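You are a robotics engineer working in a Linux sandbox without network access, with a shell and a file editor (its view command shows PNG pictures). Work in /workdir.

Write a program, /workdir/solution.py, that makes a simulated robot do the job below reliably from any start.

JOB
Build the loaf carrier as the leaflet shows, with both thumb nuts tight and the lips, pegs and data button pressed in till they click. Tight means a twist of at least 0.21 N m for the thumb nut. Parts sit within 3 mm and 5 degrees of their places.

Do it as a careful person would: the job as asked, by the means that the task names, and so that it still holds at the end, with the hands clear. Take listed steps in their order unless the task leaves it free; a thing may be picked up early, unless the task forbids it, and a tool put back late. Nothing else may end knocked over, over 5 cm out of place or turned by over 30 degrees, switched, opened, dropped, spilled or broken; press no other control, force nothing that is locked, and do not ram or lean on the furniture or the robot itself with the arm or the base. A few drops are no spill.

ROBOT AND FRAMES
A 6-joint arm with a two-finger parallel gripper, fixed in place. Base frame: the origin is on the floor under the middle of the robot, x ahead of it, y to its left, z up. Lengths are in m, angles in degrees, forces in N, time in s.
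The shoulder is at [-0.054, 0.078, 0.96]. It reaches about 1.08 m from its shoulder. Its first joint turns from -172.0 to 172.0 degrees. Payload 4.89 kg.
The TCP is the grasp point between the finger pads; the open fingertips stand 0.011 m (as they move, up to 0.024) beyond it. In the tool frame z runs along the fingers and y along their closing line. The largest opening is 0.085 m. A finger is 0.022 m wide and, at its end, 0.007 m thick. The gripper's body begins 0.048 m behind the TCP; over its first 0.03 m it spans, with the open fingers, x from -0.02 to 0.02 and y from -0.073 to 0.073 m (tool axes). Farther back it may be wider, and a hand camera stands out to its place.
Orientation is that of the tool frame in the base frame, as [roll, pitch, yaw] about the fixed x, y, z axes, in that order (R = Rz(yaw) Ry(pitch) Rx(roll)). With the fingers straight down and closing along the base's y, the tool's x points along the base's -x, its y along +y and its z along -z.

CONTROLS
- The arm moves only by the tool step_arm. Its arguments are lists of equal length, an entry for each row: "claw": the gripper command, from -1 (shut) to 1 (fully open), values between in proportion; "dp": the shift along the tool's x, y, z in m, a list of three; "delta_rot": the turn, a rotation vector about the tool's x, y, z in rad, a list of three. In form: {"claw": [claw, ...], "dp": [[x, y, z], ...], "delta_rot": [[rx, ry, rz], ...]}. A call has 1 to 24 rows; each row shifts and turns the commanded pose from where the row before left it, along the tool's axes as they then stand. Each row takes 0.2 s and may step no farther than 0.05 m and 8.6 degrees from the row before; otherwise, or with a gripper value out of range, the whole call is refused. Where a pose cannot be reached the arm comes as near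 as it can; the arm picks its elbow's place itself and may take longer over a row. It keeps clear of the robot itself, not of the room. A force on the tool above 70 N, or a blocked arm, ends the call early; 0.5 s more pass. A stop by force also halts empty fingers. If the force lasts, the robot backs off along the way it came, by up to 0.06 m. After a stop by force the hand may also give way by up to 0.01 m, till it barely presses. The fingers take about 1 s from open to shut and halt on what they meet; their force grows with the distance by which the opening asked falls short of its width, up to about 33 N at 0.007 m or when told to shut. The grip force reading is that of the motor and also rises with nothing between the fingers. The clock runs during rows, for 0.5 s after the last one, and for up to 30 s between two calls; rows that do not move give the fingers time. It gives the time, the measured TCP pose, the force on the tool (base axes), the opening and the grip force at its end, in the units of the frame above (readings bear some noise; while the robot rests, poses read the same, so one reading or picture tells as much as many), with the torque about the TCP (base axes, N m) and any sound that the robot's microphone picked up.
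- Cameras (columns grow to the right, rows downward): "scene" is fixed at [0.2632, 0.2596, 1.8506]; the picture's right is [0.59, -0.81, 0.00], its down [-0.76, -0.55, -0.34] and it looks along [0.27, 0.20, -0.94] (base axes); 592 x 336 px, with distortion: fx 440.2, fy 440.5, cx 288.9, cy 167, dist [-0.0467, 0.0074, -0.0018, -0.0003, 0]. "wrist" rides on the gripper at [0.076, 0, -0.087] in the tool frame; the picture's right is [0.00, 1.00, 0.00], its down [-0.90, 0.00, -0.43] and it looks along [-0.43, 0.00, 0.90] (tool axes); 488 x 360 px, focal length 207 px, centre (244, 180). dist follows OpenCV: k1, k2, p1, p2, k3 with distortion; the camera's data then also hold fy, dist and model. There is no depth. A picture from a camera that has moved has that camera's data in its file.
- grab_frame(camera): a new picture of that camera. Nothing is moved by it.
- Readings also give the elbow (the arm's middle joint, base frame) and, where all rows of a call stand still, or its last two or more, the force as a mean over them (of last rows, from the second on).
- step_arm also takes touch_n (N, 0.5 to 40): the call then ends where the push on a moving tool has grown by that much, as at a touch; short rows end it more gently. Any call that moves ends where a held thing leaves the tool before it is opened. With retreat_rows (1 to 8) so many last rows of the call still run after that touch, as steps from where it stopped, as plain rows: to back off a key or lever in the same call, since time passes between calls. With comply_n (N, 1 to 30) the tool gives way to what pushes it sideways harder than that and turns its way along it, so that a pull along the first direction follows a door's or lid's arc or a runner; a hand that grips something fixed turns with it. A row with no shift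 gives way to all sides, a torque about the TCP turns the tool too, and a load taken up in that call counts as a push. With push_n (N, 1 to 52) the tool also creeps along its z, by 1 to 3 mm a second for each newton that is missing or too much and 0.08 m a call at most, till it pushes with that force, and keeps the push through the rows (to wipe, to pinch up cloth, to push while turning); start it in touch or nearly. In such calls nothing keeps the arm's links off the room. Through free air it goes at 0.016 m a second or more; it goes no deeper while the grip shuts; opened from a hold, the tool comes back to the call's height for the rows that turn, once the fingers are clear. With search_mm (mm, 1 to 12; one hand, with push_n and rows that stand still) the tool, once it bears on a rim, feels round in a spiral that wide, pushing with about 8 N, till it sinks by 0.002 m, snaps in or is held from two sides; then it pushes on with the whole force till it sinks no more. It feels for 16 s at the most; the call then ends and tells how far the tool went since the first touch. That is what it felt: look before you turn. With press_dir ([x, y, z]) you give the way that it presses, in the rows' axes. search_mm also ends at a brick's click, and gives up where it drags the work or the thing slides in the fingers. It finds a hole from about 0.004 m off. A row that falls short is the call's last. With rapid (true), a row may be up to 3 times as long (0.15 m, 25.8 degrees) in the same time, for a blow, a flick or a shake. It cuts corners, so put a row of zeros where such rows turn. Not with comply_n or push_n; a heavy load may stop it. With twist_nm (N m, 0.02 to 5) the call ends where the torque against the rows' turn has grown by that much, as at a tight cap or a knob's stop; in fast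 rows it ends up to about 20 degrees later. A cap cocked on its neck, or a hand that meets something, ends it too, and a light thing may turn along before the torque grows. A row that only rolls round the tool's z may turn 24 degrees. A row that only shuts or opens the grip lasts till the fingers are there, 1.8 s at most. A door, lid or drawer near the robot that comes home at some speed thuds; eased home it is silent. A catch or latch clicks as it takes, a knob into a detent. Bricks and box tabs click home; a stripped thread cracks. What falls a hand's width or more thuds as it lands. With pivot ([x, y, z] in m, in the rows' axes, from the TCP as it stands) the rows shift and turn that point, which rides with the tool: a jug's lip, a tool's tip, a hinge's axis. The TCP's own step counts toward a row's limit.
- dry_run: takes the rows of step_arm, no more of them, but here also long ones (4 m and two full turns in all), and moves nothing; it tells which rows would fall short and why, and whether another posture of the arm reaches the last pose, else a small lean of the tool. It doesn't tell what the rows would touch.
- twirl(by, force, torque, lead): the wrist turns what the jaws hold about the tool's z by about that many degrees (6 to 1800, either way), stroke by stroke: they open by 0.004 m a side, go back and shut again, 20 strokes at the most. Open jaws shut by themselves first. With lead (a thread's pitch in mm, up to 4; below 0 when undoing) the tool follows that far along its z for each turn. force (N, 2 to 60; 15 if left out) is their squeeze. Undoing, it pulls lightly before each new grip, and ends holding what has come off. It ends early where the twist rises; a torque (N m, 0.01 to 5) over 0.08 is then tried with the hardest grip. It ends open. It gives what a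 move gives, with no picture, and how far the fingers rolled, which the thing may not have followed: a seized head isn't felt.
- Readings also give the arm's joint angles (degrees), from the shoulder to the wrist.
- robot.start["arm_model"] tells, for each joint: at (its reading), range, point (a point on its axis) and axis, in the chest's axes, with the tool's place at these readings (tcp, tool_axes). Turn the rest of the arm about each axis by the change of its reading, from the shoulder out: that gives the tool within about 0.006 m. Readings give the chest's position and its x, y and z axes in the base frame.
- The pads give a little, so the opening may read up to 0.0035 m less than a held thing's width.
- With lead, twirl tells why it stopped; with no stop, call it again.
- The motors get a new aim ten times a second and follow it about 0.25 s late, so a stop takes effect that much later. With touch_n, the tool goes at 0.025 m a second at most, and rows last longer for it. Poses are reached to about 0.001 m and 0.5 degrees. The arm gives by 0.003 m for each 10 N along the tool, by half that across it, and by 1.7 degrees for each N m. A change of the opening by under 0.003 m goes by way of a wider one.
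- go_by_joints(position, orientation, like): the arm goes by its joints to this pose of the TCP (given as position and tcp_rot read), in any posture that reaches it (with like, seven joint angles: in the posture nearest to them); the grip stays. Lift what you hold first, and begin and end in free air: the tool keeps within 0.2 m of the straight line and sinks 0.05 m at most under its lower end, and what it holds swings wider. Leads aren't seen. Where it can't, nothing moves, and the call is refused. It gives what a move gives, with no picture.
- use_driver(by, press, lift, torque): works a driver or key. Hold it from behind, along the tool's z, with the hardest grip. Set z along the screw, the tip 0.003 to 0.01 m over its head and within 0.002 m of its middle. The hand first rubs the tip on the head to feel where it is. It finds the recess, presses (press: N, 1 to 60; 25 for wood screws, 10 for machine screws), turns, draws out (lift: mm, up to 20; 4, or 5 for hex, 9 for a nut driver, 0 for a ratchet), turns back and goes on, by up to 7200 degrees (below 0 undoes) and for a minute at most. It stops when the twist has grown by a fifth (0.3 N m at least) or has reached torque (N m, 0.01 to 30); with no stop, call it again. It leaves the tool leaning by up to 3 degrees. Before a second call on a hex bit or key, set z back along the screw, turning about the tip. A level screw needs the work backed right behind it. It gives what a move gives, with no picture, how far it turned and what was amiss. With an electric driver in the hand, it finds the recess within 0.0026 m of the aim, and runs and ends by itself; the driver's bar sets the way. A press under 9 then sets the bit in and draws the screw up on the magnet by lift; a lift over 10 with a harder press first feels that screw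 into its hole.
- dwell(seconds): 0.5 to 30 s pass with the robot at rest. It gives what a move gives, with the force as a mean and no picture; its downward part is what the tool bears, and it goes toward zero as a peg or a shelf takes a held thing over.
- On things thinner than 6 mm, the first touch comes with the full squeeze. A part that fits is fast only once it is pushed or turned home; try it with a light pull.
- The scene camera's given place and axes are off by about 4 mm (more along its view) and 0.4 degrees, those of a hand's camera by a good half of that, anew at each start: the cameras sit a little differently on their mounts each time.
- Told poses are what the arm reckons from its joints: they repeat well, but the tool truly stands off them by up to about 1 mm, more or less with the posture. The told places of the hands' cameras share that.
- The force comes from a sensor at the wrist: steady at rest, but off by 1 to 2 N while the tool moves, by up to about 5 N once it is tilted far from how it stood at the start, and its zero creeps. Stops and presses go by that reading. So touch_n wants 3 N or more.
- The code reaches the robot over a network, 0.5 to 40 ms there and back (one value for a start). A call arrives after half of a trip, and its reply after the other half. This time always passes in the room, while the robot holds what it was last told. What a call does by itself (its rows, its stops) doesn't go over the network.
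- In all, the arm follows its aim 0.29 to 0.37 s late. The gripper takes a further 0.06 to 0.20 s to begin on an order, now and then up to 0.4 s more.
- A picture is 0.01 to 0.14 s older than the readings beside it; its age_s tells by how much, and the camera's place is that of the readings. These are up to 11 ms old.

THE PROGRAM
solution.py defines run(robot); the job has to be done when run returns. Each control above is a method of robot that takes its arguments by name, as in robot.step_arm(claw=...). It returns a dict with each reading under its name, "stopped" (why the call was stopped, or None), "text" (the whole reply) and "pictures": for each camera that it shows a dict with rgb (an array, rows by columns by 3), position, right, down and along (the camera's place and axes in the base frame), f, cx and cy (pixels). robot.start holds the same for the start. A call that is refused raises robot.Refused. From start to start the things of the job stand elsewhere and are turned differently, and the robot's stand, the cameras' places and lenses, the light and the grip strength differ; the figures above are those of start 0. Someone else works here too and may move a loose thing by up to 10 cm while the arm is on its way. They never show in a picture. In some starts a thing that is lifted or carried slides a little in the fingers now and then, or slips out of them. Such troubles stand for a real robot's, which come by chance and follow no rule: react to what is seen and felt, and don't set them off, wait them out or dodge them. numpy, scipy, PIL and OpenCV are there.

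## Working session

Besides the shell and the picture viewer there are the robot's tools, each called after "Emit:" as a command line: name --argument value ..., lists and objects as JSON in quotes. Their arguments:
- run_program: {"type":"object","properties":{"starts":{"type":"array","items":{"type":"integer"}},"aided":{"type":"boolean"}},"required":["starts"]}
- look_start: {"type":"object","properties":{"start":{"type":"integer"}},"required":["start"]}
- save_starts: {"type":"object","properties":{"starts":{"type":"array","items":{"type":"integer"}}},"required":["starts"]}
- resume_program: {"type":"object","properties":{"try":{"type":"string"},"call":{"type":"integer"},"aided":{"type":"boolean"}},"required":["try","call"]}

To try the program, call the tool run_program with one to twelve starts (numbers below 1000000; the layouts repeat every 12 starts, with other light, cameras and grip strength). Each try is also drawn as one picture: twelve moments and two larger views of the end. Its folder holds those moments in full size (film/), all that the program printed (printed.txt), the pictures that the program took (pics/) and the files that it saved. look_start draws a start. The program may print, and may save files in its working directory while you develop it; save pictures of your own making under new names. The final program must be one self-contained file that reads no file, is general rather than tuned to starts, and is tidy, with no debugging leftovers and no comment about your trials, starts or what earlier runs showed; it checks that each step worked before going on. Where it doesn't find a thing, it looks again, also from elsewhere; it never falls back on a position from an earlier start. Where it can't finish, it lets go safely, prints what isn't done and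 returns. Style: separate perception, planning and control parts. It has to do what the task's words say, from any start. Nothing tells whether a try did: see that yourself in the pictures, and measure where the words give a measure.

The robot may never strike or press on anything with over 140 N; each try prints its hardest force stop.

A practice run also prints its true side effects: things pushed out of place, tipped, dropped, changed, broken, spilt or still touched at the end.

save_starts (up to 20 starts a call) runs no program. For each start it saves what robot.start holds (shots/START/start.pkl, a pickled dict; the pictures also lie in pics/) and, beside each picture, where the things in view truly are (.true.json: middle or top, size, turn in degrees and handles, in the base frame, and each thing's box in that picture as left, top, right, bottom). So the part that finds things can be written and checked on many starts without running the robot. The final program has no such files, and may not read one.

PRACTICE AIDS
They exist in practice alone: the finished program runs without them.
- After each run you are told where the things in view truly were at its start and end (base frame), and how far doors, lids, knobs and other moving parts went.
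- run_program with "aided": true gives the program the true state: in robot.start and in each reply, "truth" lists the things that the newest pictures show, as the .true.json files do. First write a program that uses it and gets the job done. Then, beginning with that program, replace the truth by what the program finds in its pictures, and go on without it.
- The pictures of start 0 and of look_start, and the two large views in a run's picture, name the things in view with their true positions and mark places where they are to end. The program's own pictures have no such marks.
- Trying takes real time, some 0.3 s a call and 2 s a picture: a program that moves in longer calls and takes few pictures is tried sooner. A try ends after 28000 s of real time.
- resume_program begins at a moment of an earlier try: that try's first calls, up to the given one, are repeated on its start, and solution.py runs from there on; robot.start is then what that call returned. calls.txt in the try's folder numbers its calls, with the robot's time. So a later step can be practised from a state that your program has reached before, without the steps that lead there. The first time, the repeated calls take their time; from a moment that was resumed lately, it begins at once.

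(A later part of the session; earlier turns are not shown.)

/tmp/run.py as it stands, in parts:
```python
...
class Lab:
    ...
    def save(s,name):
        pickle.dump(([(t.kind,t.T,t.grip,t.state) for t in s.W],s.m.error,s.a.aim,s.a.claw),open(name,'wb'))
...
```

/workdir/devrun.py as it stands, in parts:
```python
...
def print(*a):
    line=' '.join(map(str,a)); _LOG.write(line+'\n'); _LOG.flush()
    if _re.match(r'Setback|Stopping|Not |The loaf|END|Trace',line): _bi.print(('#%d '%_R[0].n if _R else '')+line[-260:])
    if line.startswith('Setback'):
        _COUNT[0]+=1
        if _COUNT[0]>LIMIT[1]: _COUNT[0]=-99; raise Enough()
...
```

View /workdir/runs/037_start1026/film.png

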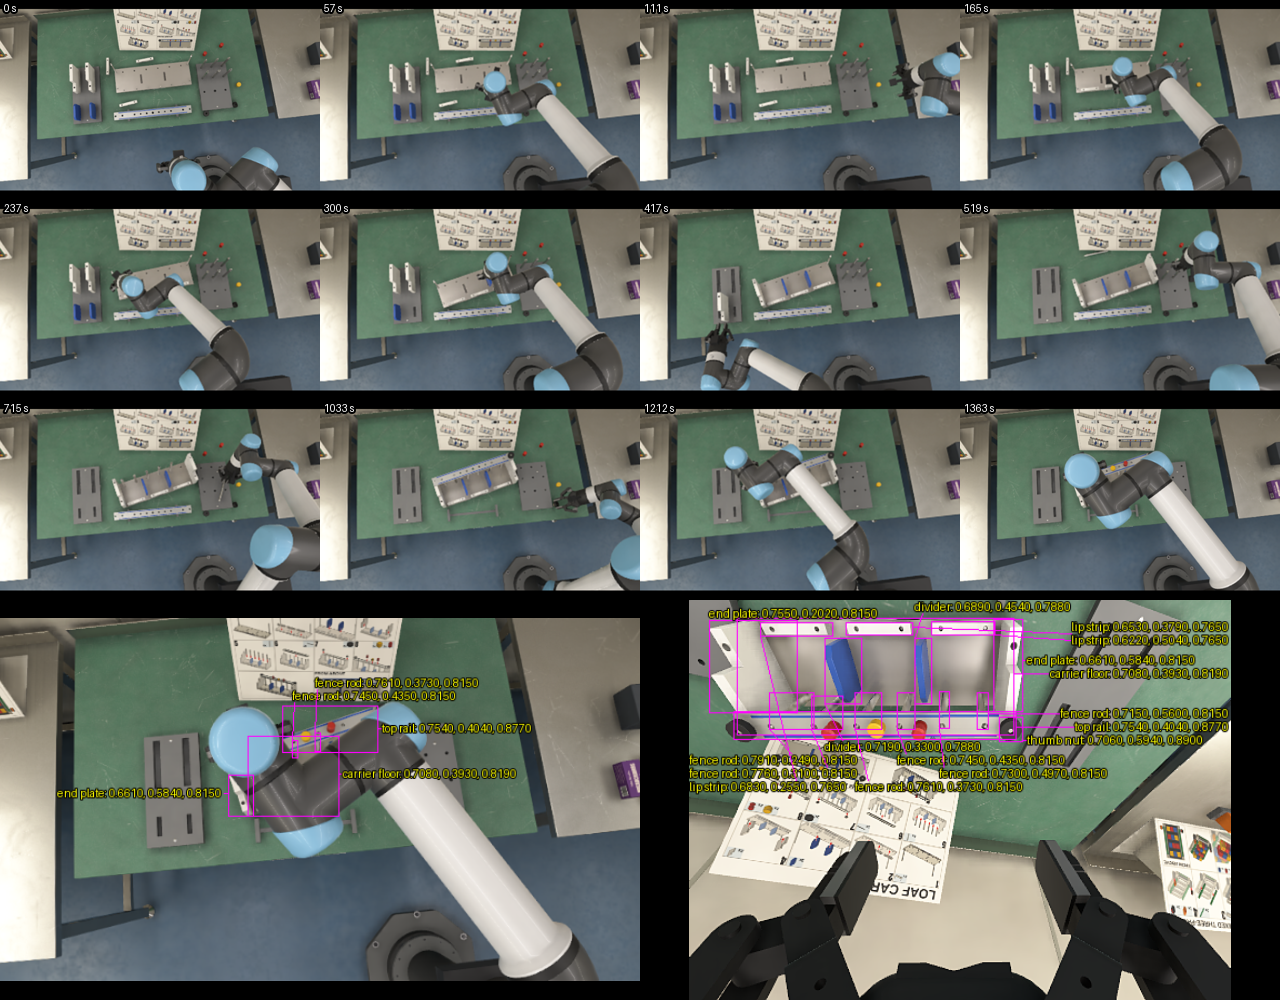

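```bash
cd /workdir && sed -n 2595,2620p solution.py; sed -n 2925,2950p solution.py; sed -n 3310,3382p solution.py
python3 - <<'EOF'
import glob, json, numpy as np
from PIL import Image, ImageDraw
for s in (1024,1026,1027,1029):
    fs=sorted(glob.glob(f'/workdir/runs/037_start{s}/pics/*_wrist.png'), key=lambda f:int(f.split('/')[-1].split('_')[0]))
    print(s,len(fs))
    w,h=163,120
    cols=12; rows=(len(fs)+cols-1)//cols
    M=Image.new('RGB',(w*cols,h*rows))
    for i,f in enumerate(fs):
        im=Image.open(f).convert('RGB').resize((w,h),Image.LANCZOS)
        ImageDraw.Draw(im).text((2,2),f.split('/')[-1].split('_')[0],fill=(255,255,0))
        M.paste(im,((i%cols)*w,(i//cols)*h))
    M.save(f'/workdir/v/all037_{s}.png')
EOF
```

```text
            limit = min(stride, 0.012 * (len(rows) + 1), 0.012 + 0.5 * to_go)
            ahead = gap(last, path[i + 1]) if i + 1 < len(path) else (np.inf, np.inf)
            if ahead[0] > limit or ahead[1] > 8.4:
                rows.append(T)
                last = T
        return rows

    def run(self, poses, **options):
        """Runs one row per pose. Returns why the arm stopped early, or None."""
        for i in range(0, len(poses), 24):
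            chunk = poses[i:i + 24]
            stop = self._read(self.robot.step_arm(**self._rows(chunk), **options))
            if stop and "on the row's line" in stop:
                way = chunk[-1][:3, 3] - self.aim[:3, 3]
                share = (self.tool[:3, 3] - self.aim[:3, 3]) @ way / max(way @ way, 1e-8)
                self.aim = blend(self.aim, chunk[-1], share)
            else:
                self.aim = self.tool if stop or 'push_n' in options else chunk[-1]
            if self.held and self.opening < self.held - 0.003:
                raise Trouble('a part has slipped in the fingers', self.tool[:3, 3])
            if stop:
                return stop
        return None

    def follow(self, path):
        rows = self._thinned(path, 0.045)
            if mounting and thing.kind in SNAPS:
                clicked = fitter.click()
                if not clicked and fitter.height < SEATED:
                    self.heed_silence(goal)
            elif fitter.hindered:
                self.check_grip(goal)
        except Trouble:
            arm.held, self.grip.touched = None, True
            arm.straight(arm.level_with(fitter.seat[2, 3] + site.entry + HOVER), 0.008)
            raise
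        self.let_go(goal)
        if mounting:
            self.scene.mount(thing, drop.goal, clicked)
        if mounting and thing.kind == 'nut':
            return self.tighten(thing)
        self.back_off()
        if mounting:
            self.check_seat(thing)
        elif self.eyes.track(thing, [self.eyes.look()]) < GOOD_MATCH:
            raise Trouble(f'the {thing.kind} is not seen as it was put', thing.middle)

    def way_down(self, site):
        """How the part, as it is held now, can be put on one of a site's goals; or None."""
        return self.planner.drop(self.load, self.load.grip, self.arm.opening, site, slack=0.002)

    def hover(self, site):

    def advance(self, kind):
        scene = self.scene
        unfastened = [t for t in scene.mounted(kind) if not t.fast]
        if unfastened:
            self.hand.fasten(unfastened[0])
        elif not scene.free_places(kind):
            return True
        elif scene.missing(kind):
            self.scout.search(kind)
        else:
            move = self.strategy.toward_carrier(kind)
            if move is None:
                self.loosen(min(scene.loose(kind), key=lambda t: t.strokes))
            elif len(move.thing.failed) >= 3:
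                self.loosen(move.thing)
            else:
                self.hand.carry(move)
        return False

    def loosen(self, thing):
        """Draws a part into the open that cannot be taken where it lies."""
        where, stroke = thing.middle, self.strategy.stroke(thing)
        thing.failed, thing.strokes = set(), thing.strokes + 1
        if not (self.hand.rake(stroke) if stroke else thing.strokes < 3):
            self.scene.strike_off(thing)
        raise Trouble(f'the {thing.kind} could not be taken where it lay', where)

    def bring_floor_near(self):
        drag = self.strategy.drag()
        if drag is None:
            return True
        move = next(filter(None, map(self.strategy.parking, self.strategy.in_floors_way())), None)
        if move:
            self.hand.carry(move)
            return False
        tool = self.planner.pull(self.scene, drag.rod, drag.shift)
        if tool is not None:
            self.hand.pull_floor(drag, tool)
            self.scout.locate_floor()
        return tool is None

    def bring_out(self, thing):
        """Moves a small part aside now if the carrier would be in the way of it later."""
        if thing in self.scene.things and self.strategy.shut_in_later(thing):
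            move = self.strategy.parking(thing)
            if move:
                self.hand.carry(move)
        return True

    def finish(self):
        """Lets go of whatever is still held, takes the hand clear and reports."""
        hand = self.hand
        if hand.load:
            hand.site = None
            self.persist(lambda: True, 4)
        if hand.load:
            hand.lower_and_release()
        hand.rise(max(HIGH - self.arm.aim[2, 3], 0.0))
        undone = {kind: len(places) - sum(t.fast for t in self.scene.mounted(kind))
                  for kind, places in PLACES.items()}
        left = ', '.join(f'{count} x {kind}' for kind, count in undone.items() if count)
        print(f'Not mounted and fast: {left}.' if left else 'The loaf carrier is built.')


def run(robot):
    job = Job(robot)
    try:
        job.build()
    except (Impasse, Trouble, robot.Refused) as trouble:
        print(f'Stopping: {trouble}.')
    finally:
        job.finish()
1024 135
1026 159
1027 148
1029 138
```

View /workdir/v/all037_1026.png

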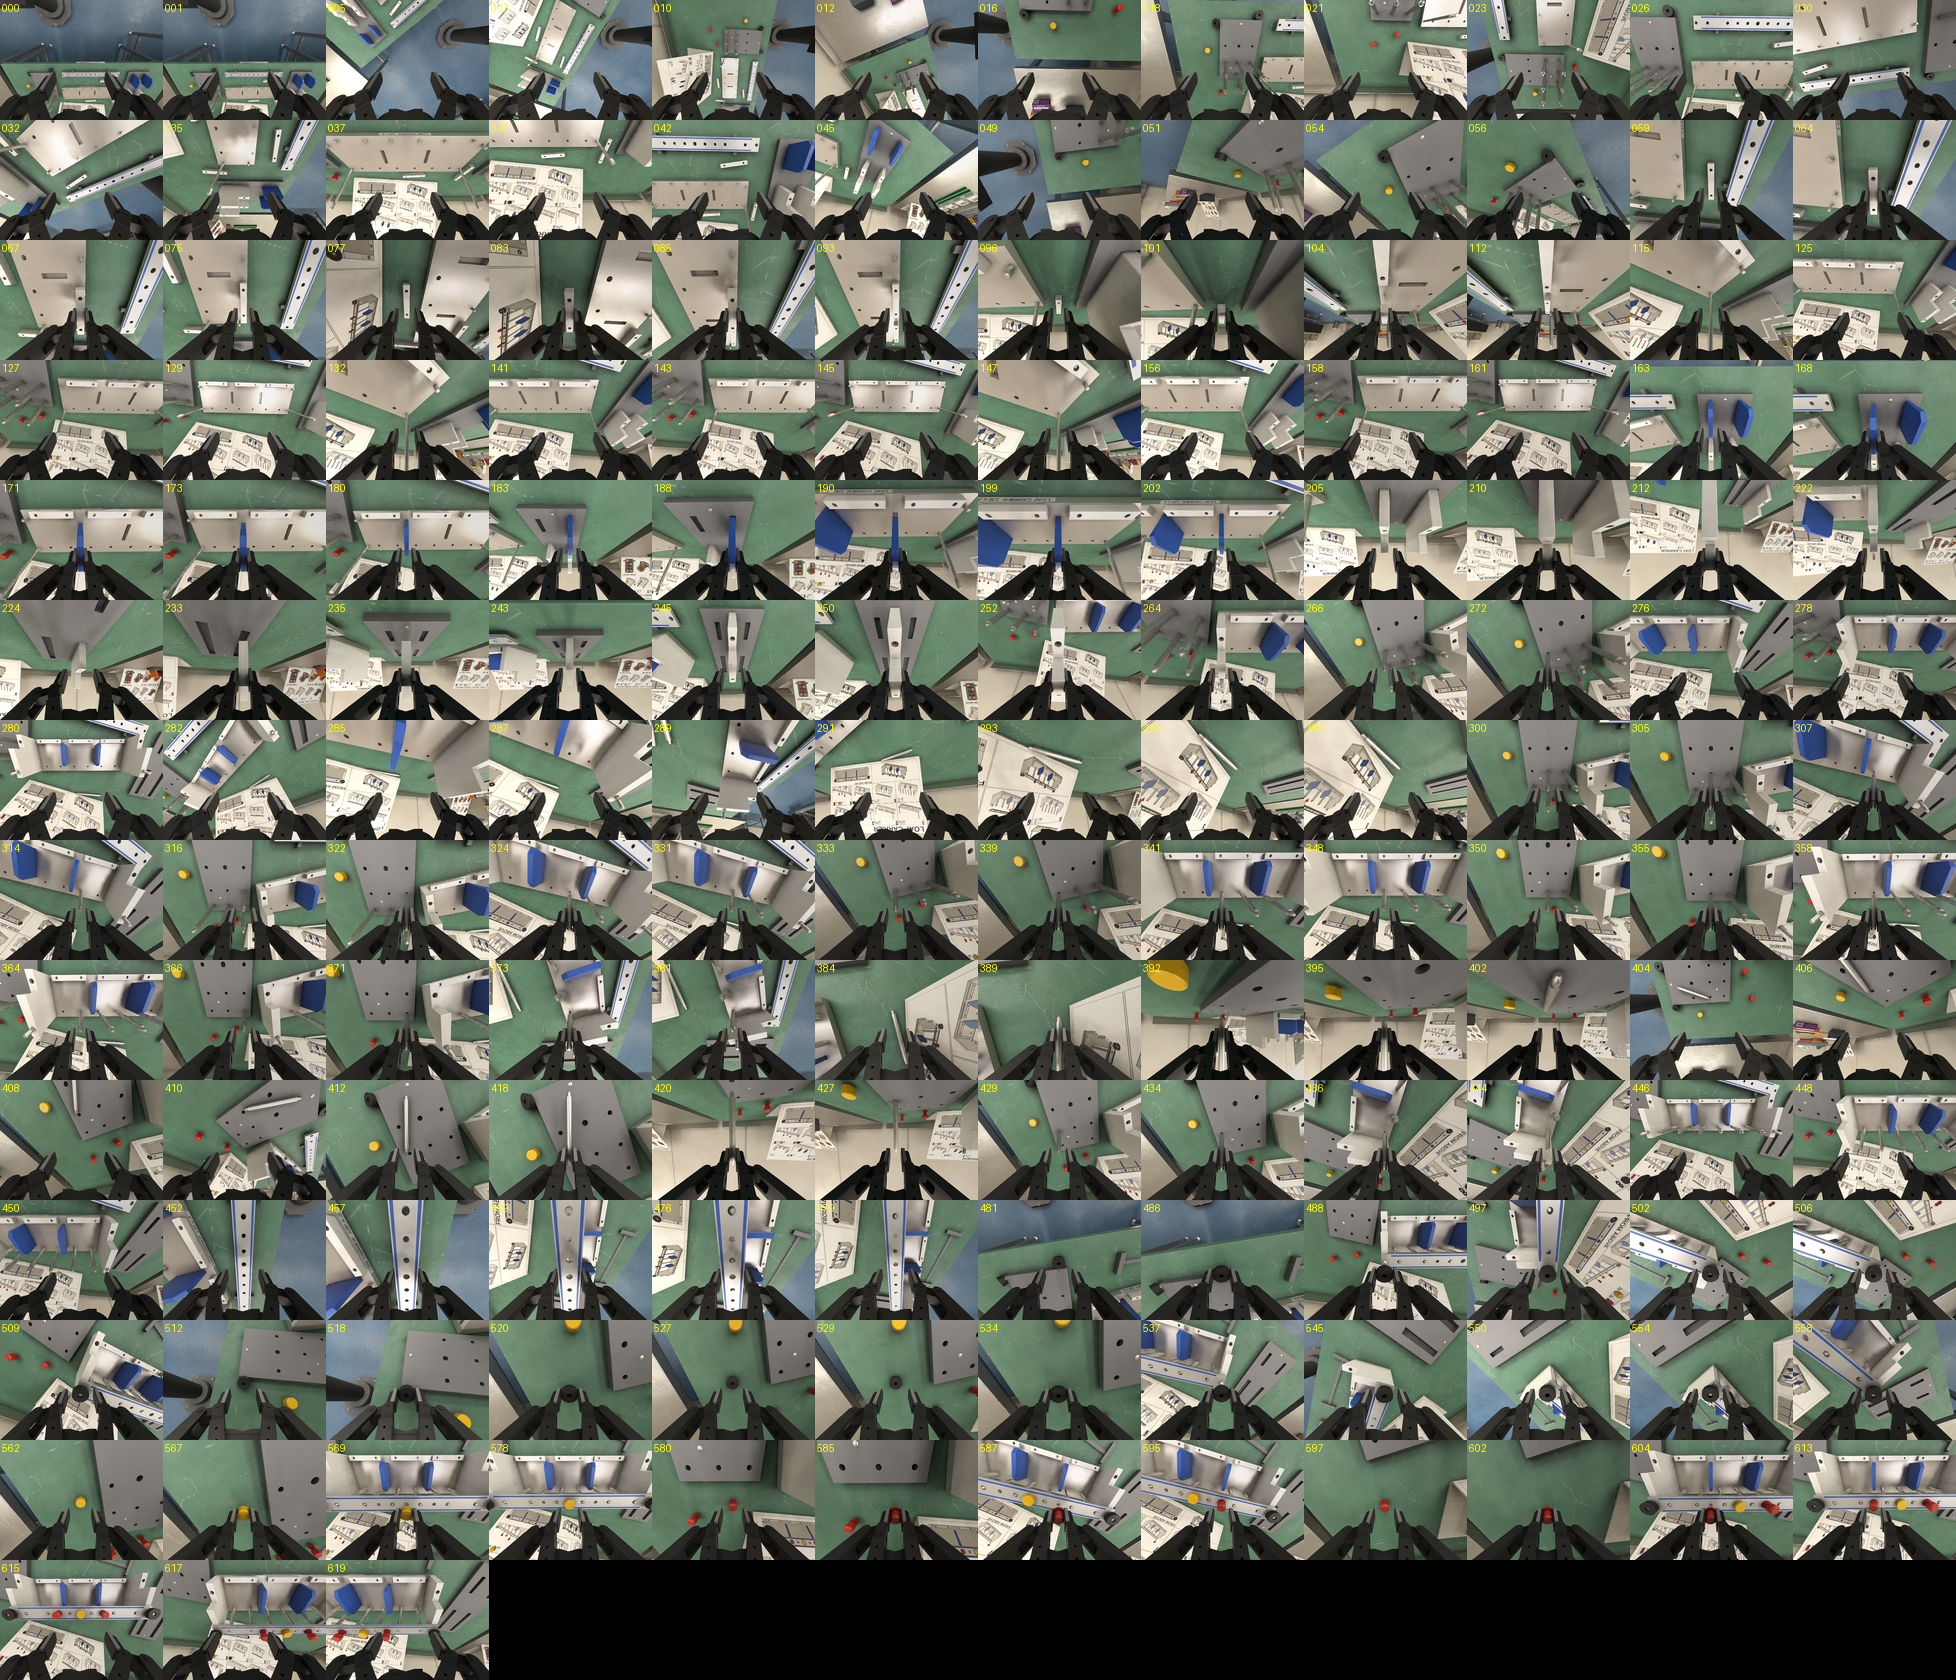

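View /workdir/v/all037_1024.png

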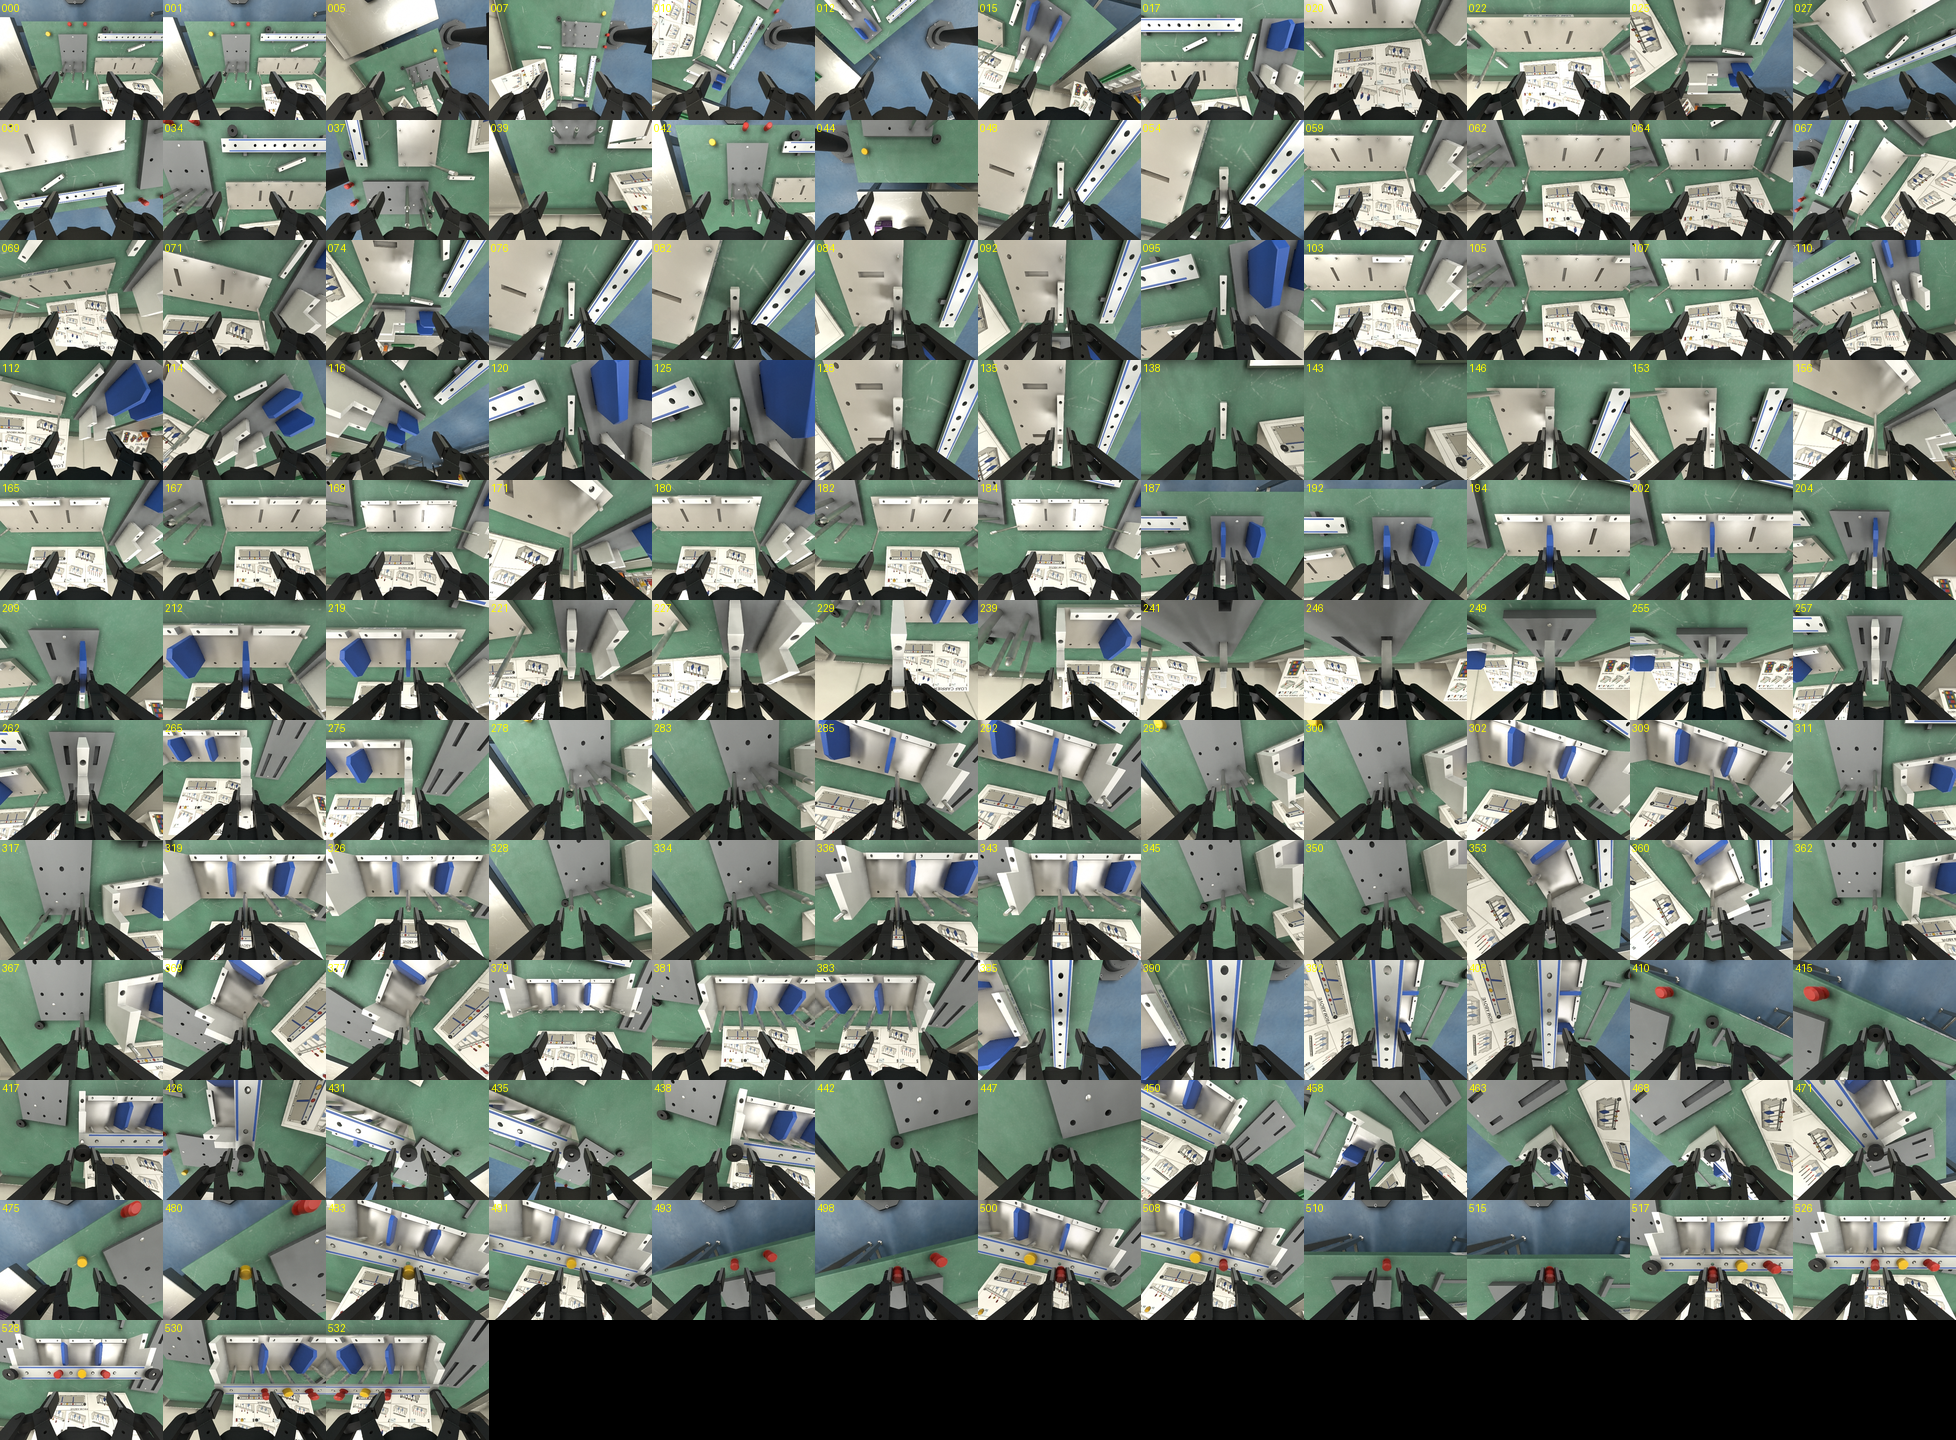

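View /workdir/v/all037_1027.png

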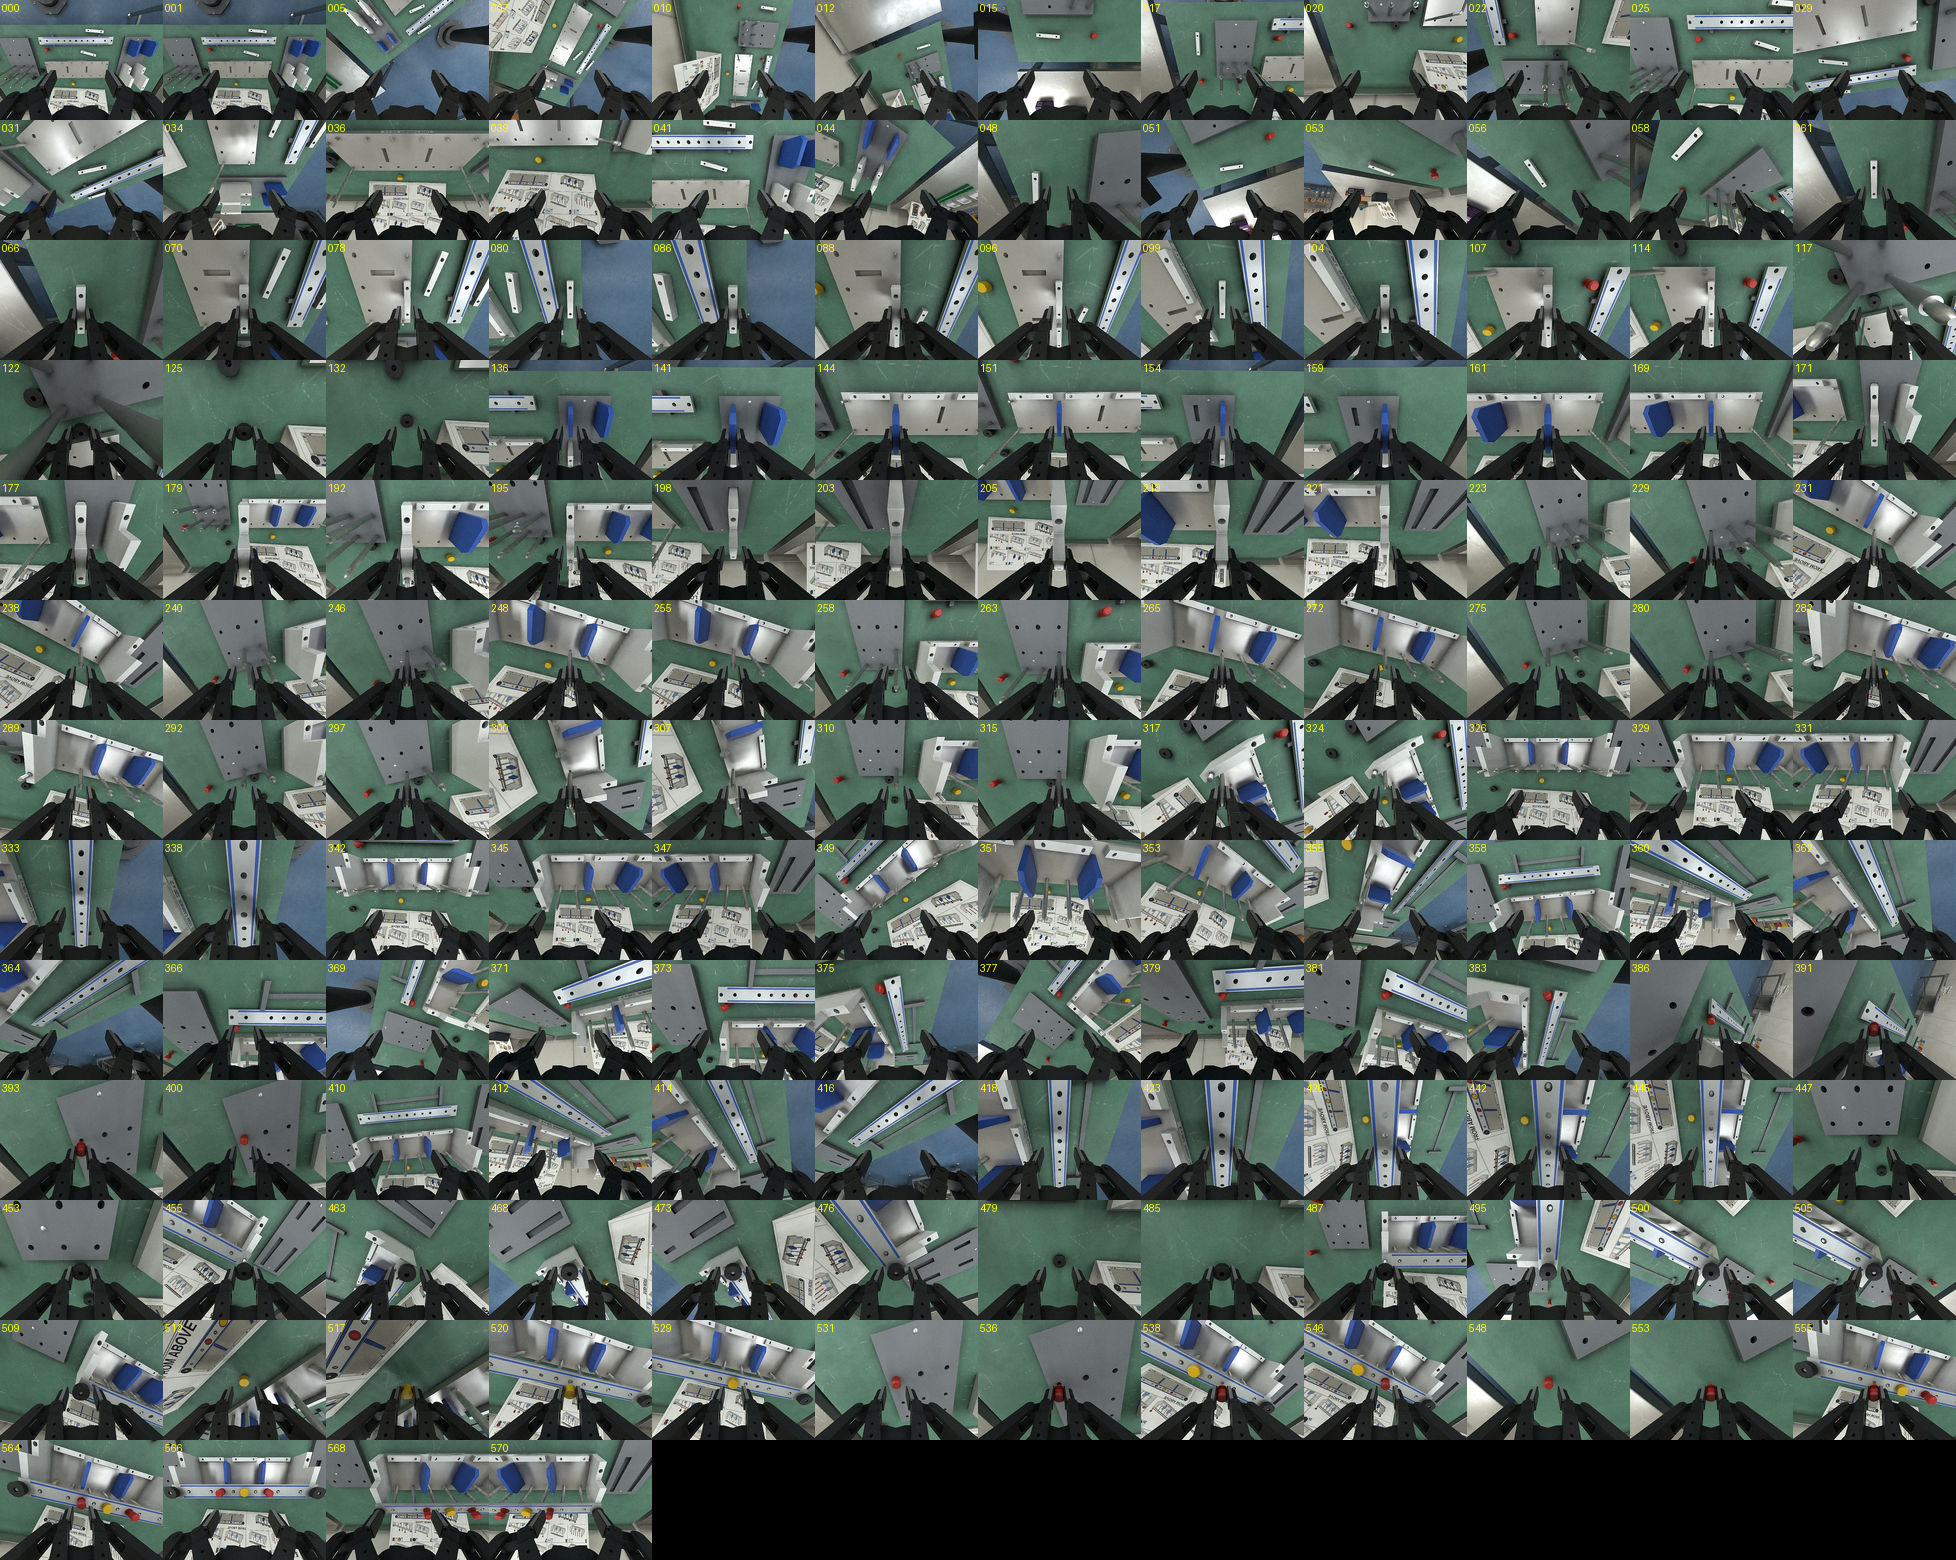

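View /workdir/v/all037_1029.png

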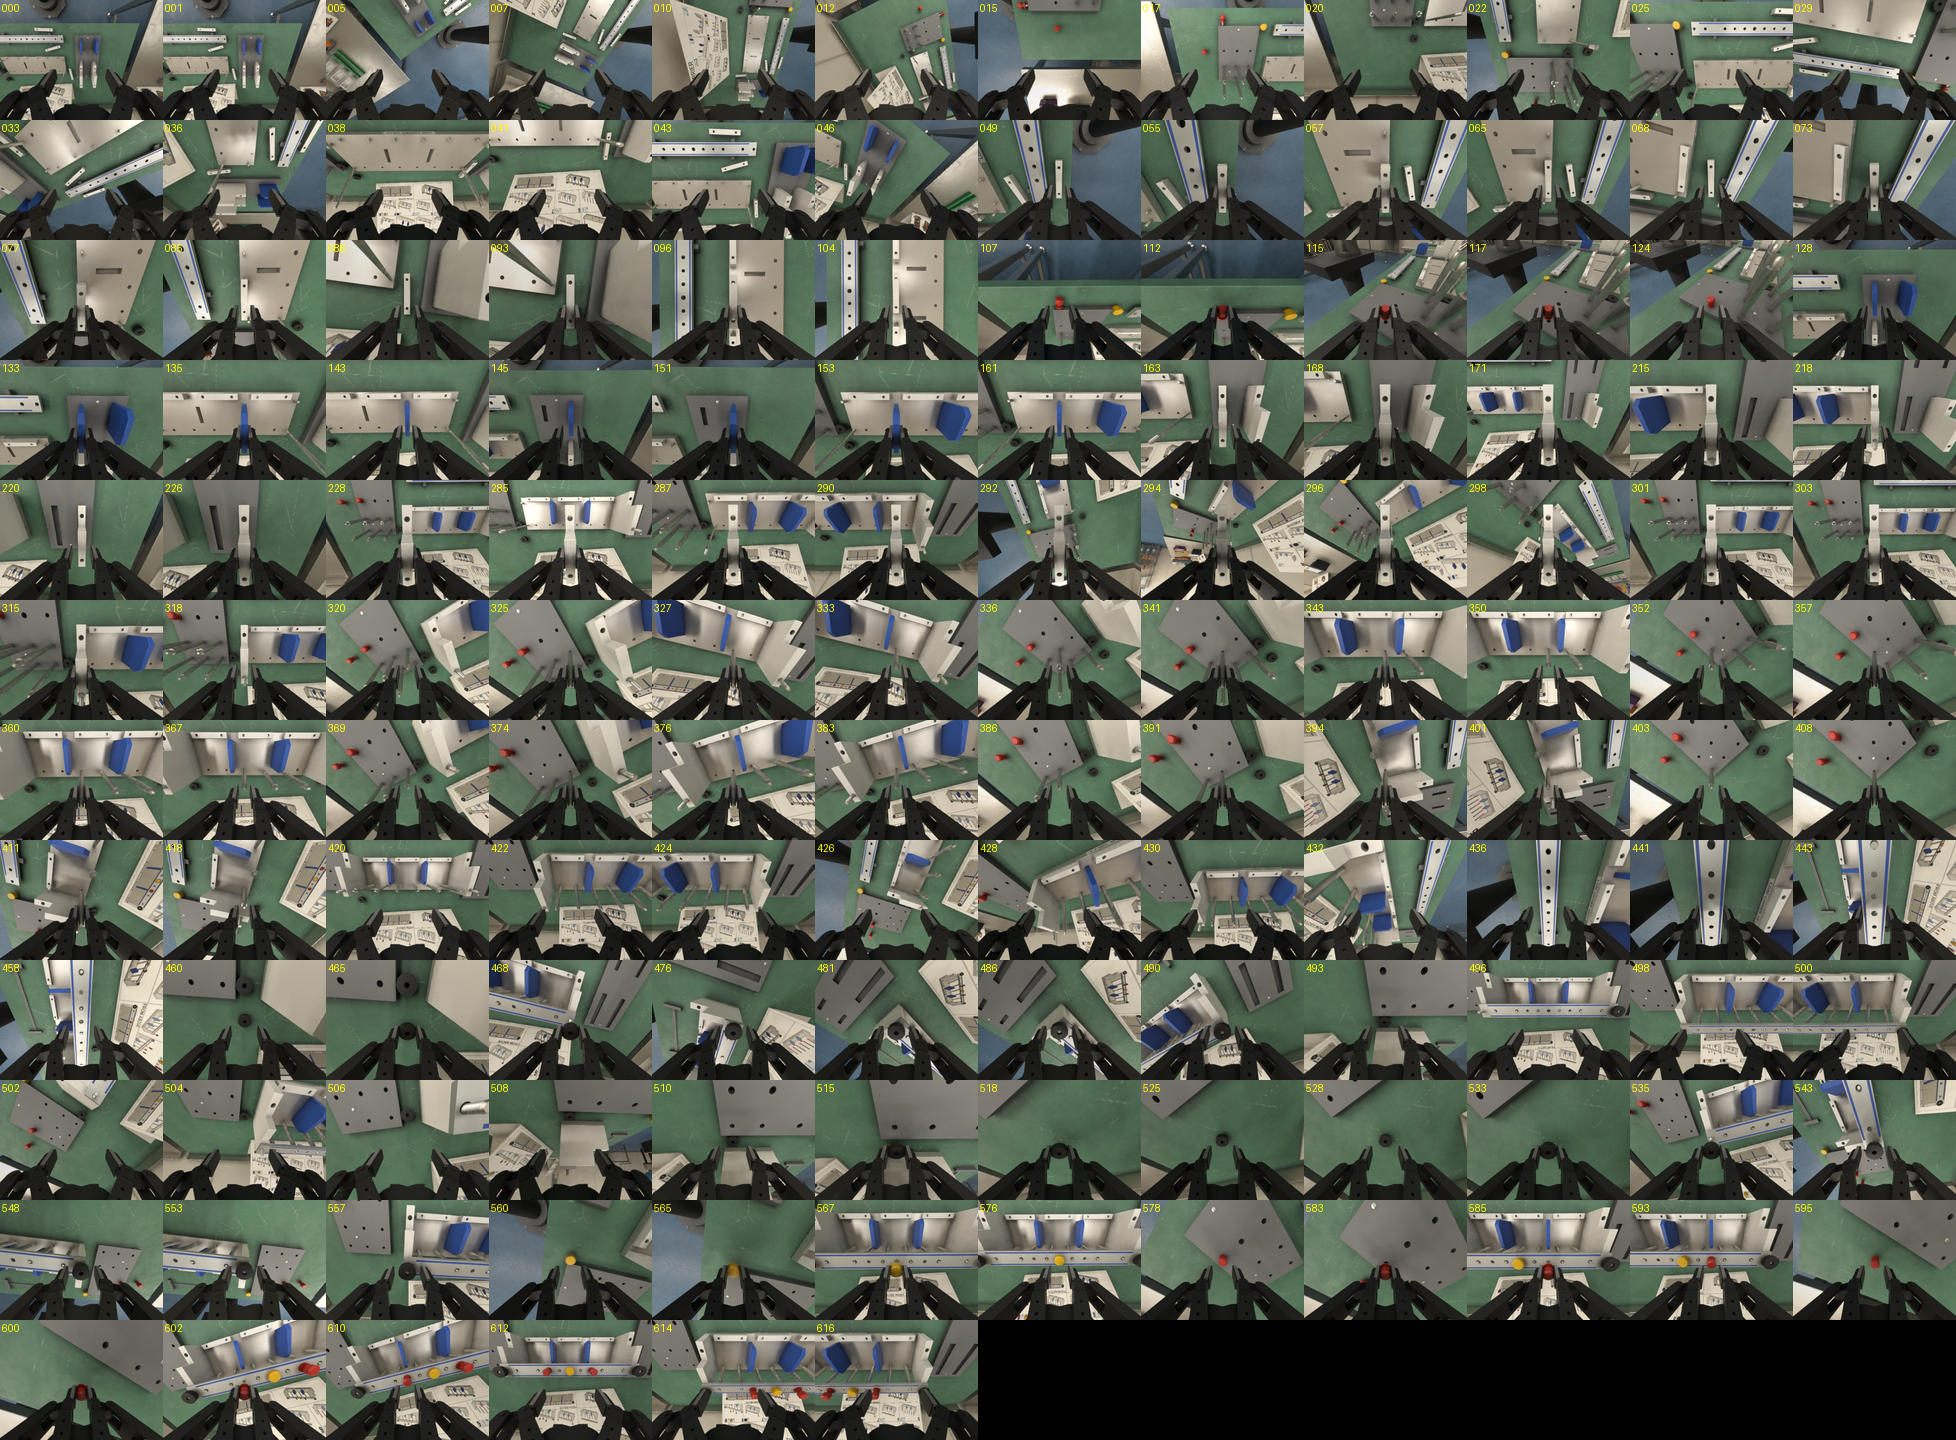

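```bash
cd /workdir && md5sum solution.py runs/037_start1031/solution.py && python3 -m py_compile solution.py && grep -nE "^(import|from) " solution.py; echo "--- file access / truth / debug:"; grep -nE "\bopen\(|pickle|np\.load|imread|imwrite|\.save\(|truth|TODO|DEBUG|debug" solution.py; echo "--- prints:"; grep -n "print(" solution.py; echo "--- nut torque:"; grep -nE "^TIGHT|TWIST|torque=" solution.py
```

```text
25d652412ba0af7d4738f6ab7361f870  solution.py
25d652412ba0af7d4738f6ab7361f870  runs/037_start1031/solution.py
10:import copy
11:import itertools
12:from collections import namedtuple
13:from functools import cached_property, lru_cache
15:import cv2
16:import numpy as np
17:from scipy import ndimage
18:from scipy.spatial import cKDTree
19:from scipy.spatial.transform import Rotation
--- file access / truth / debug:
--- prints:
1067:def footprint(kind, up):
1131:        peaks = [p for p in overview.peaks(colours, *footprint(kind, (0, 0, 1)))
1165:                          overview.peaks(COLOURS[kind], *footprint(kind, tuple(up)))]
1280:            peaks = [p for p in local.peaks(COLOURS[kind], *footprint(kind, tuple(up)))
3287:                print(f'Setback: {setback}.')
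3372:        print(f'Not mounted and fast: {left}.' if left else 'The loaf carrier is built.')
3380:        print(f'Stopping: {trouble}.')
--- nut torque:
2656:        stop = self._read(self.robot.twirl(by=degrees, lead=PITCH * np.sign(degrees), torque=torque))
2819:TIGHT = 0.3             # N m
```

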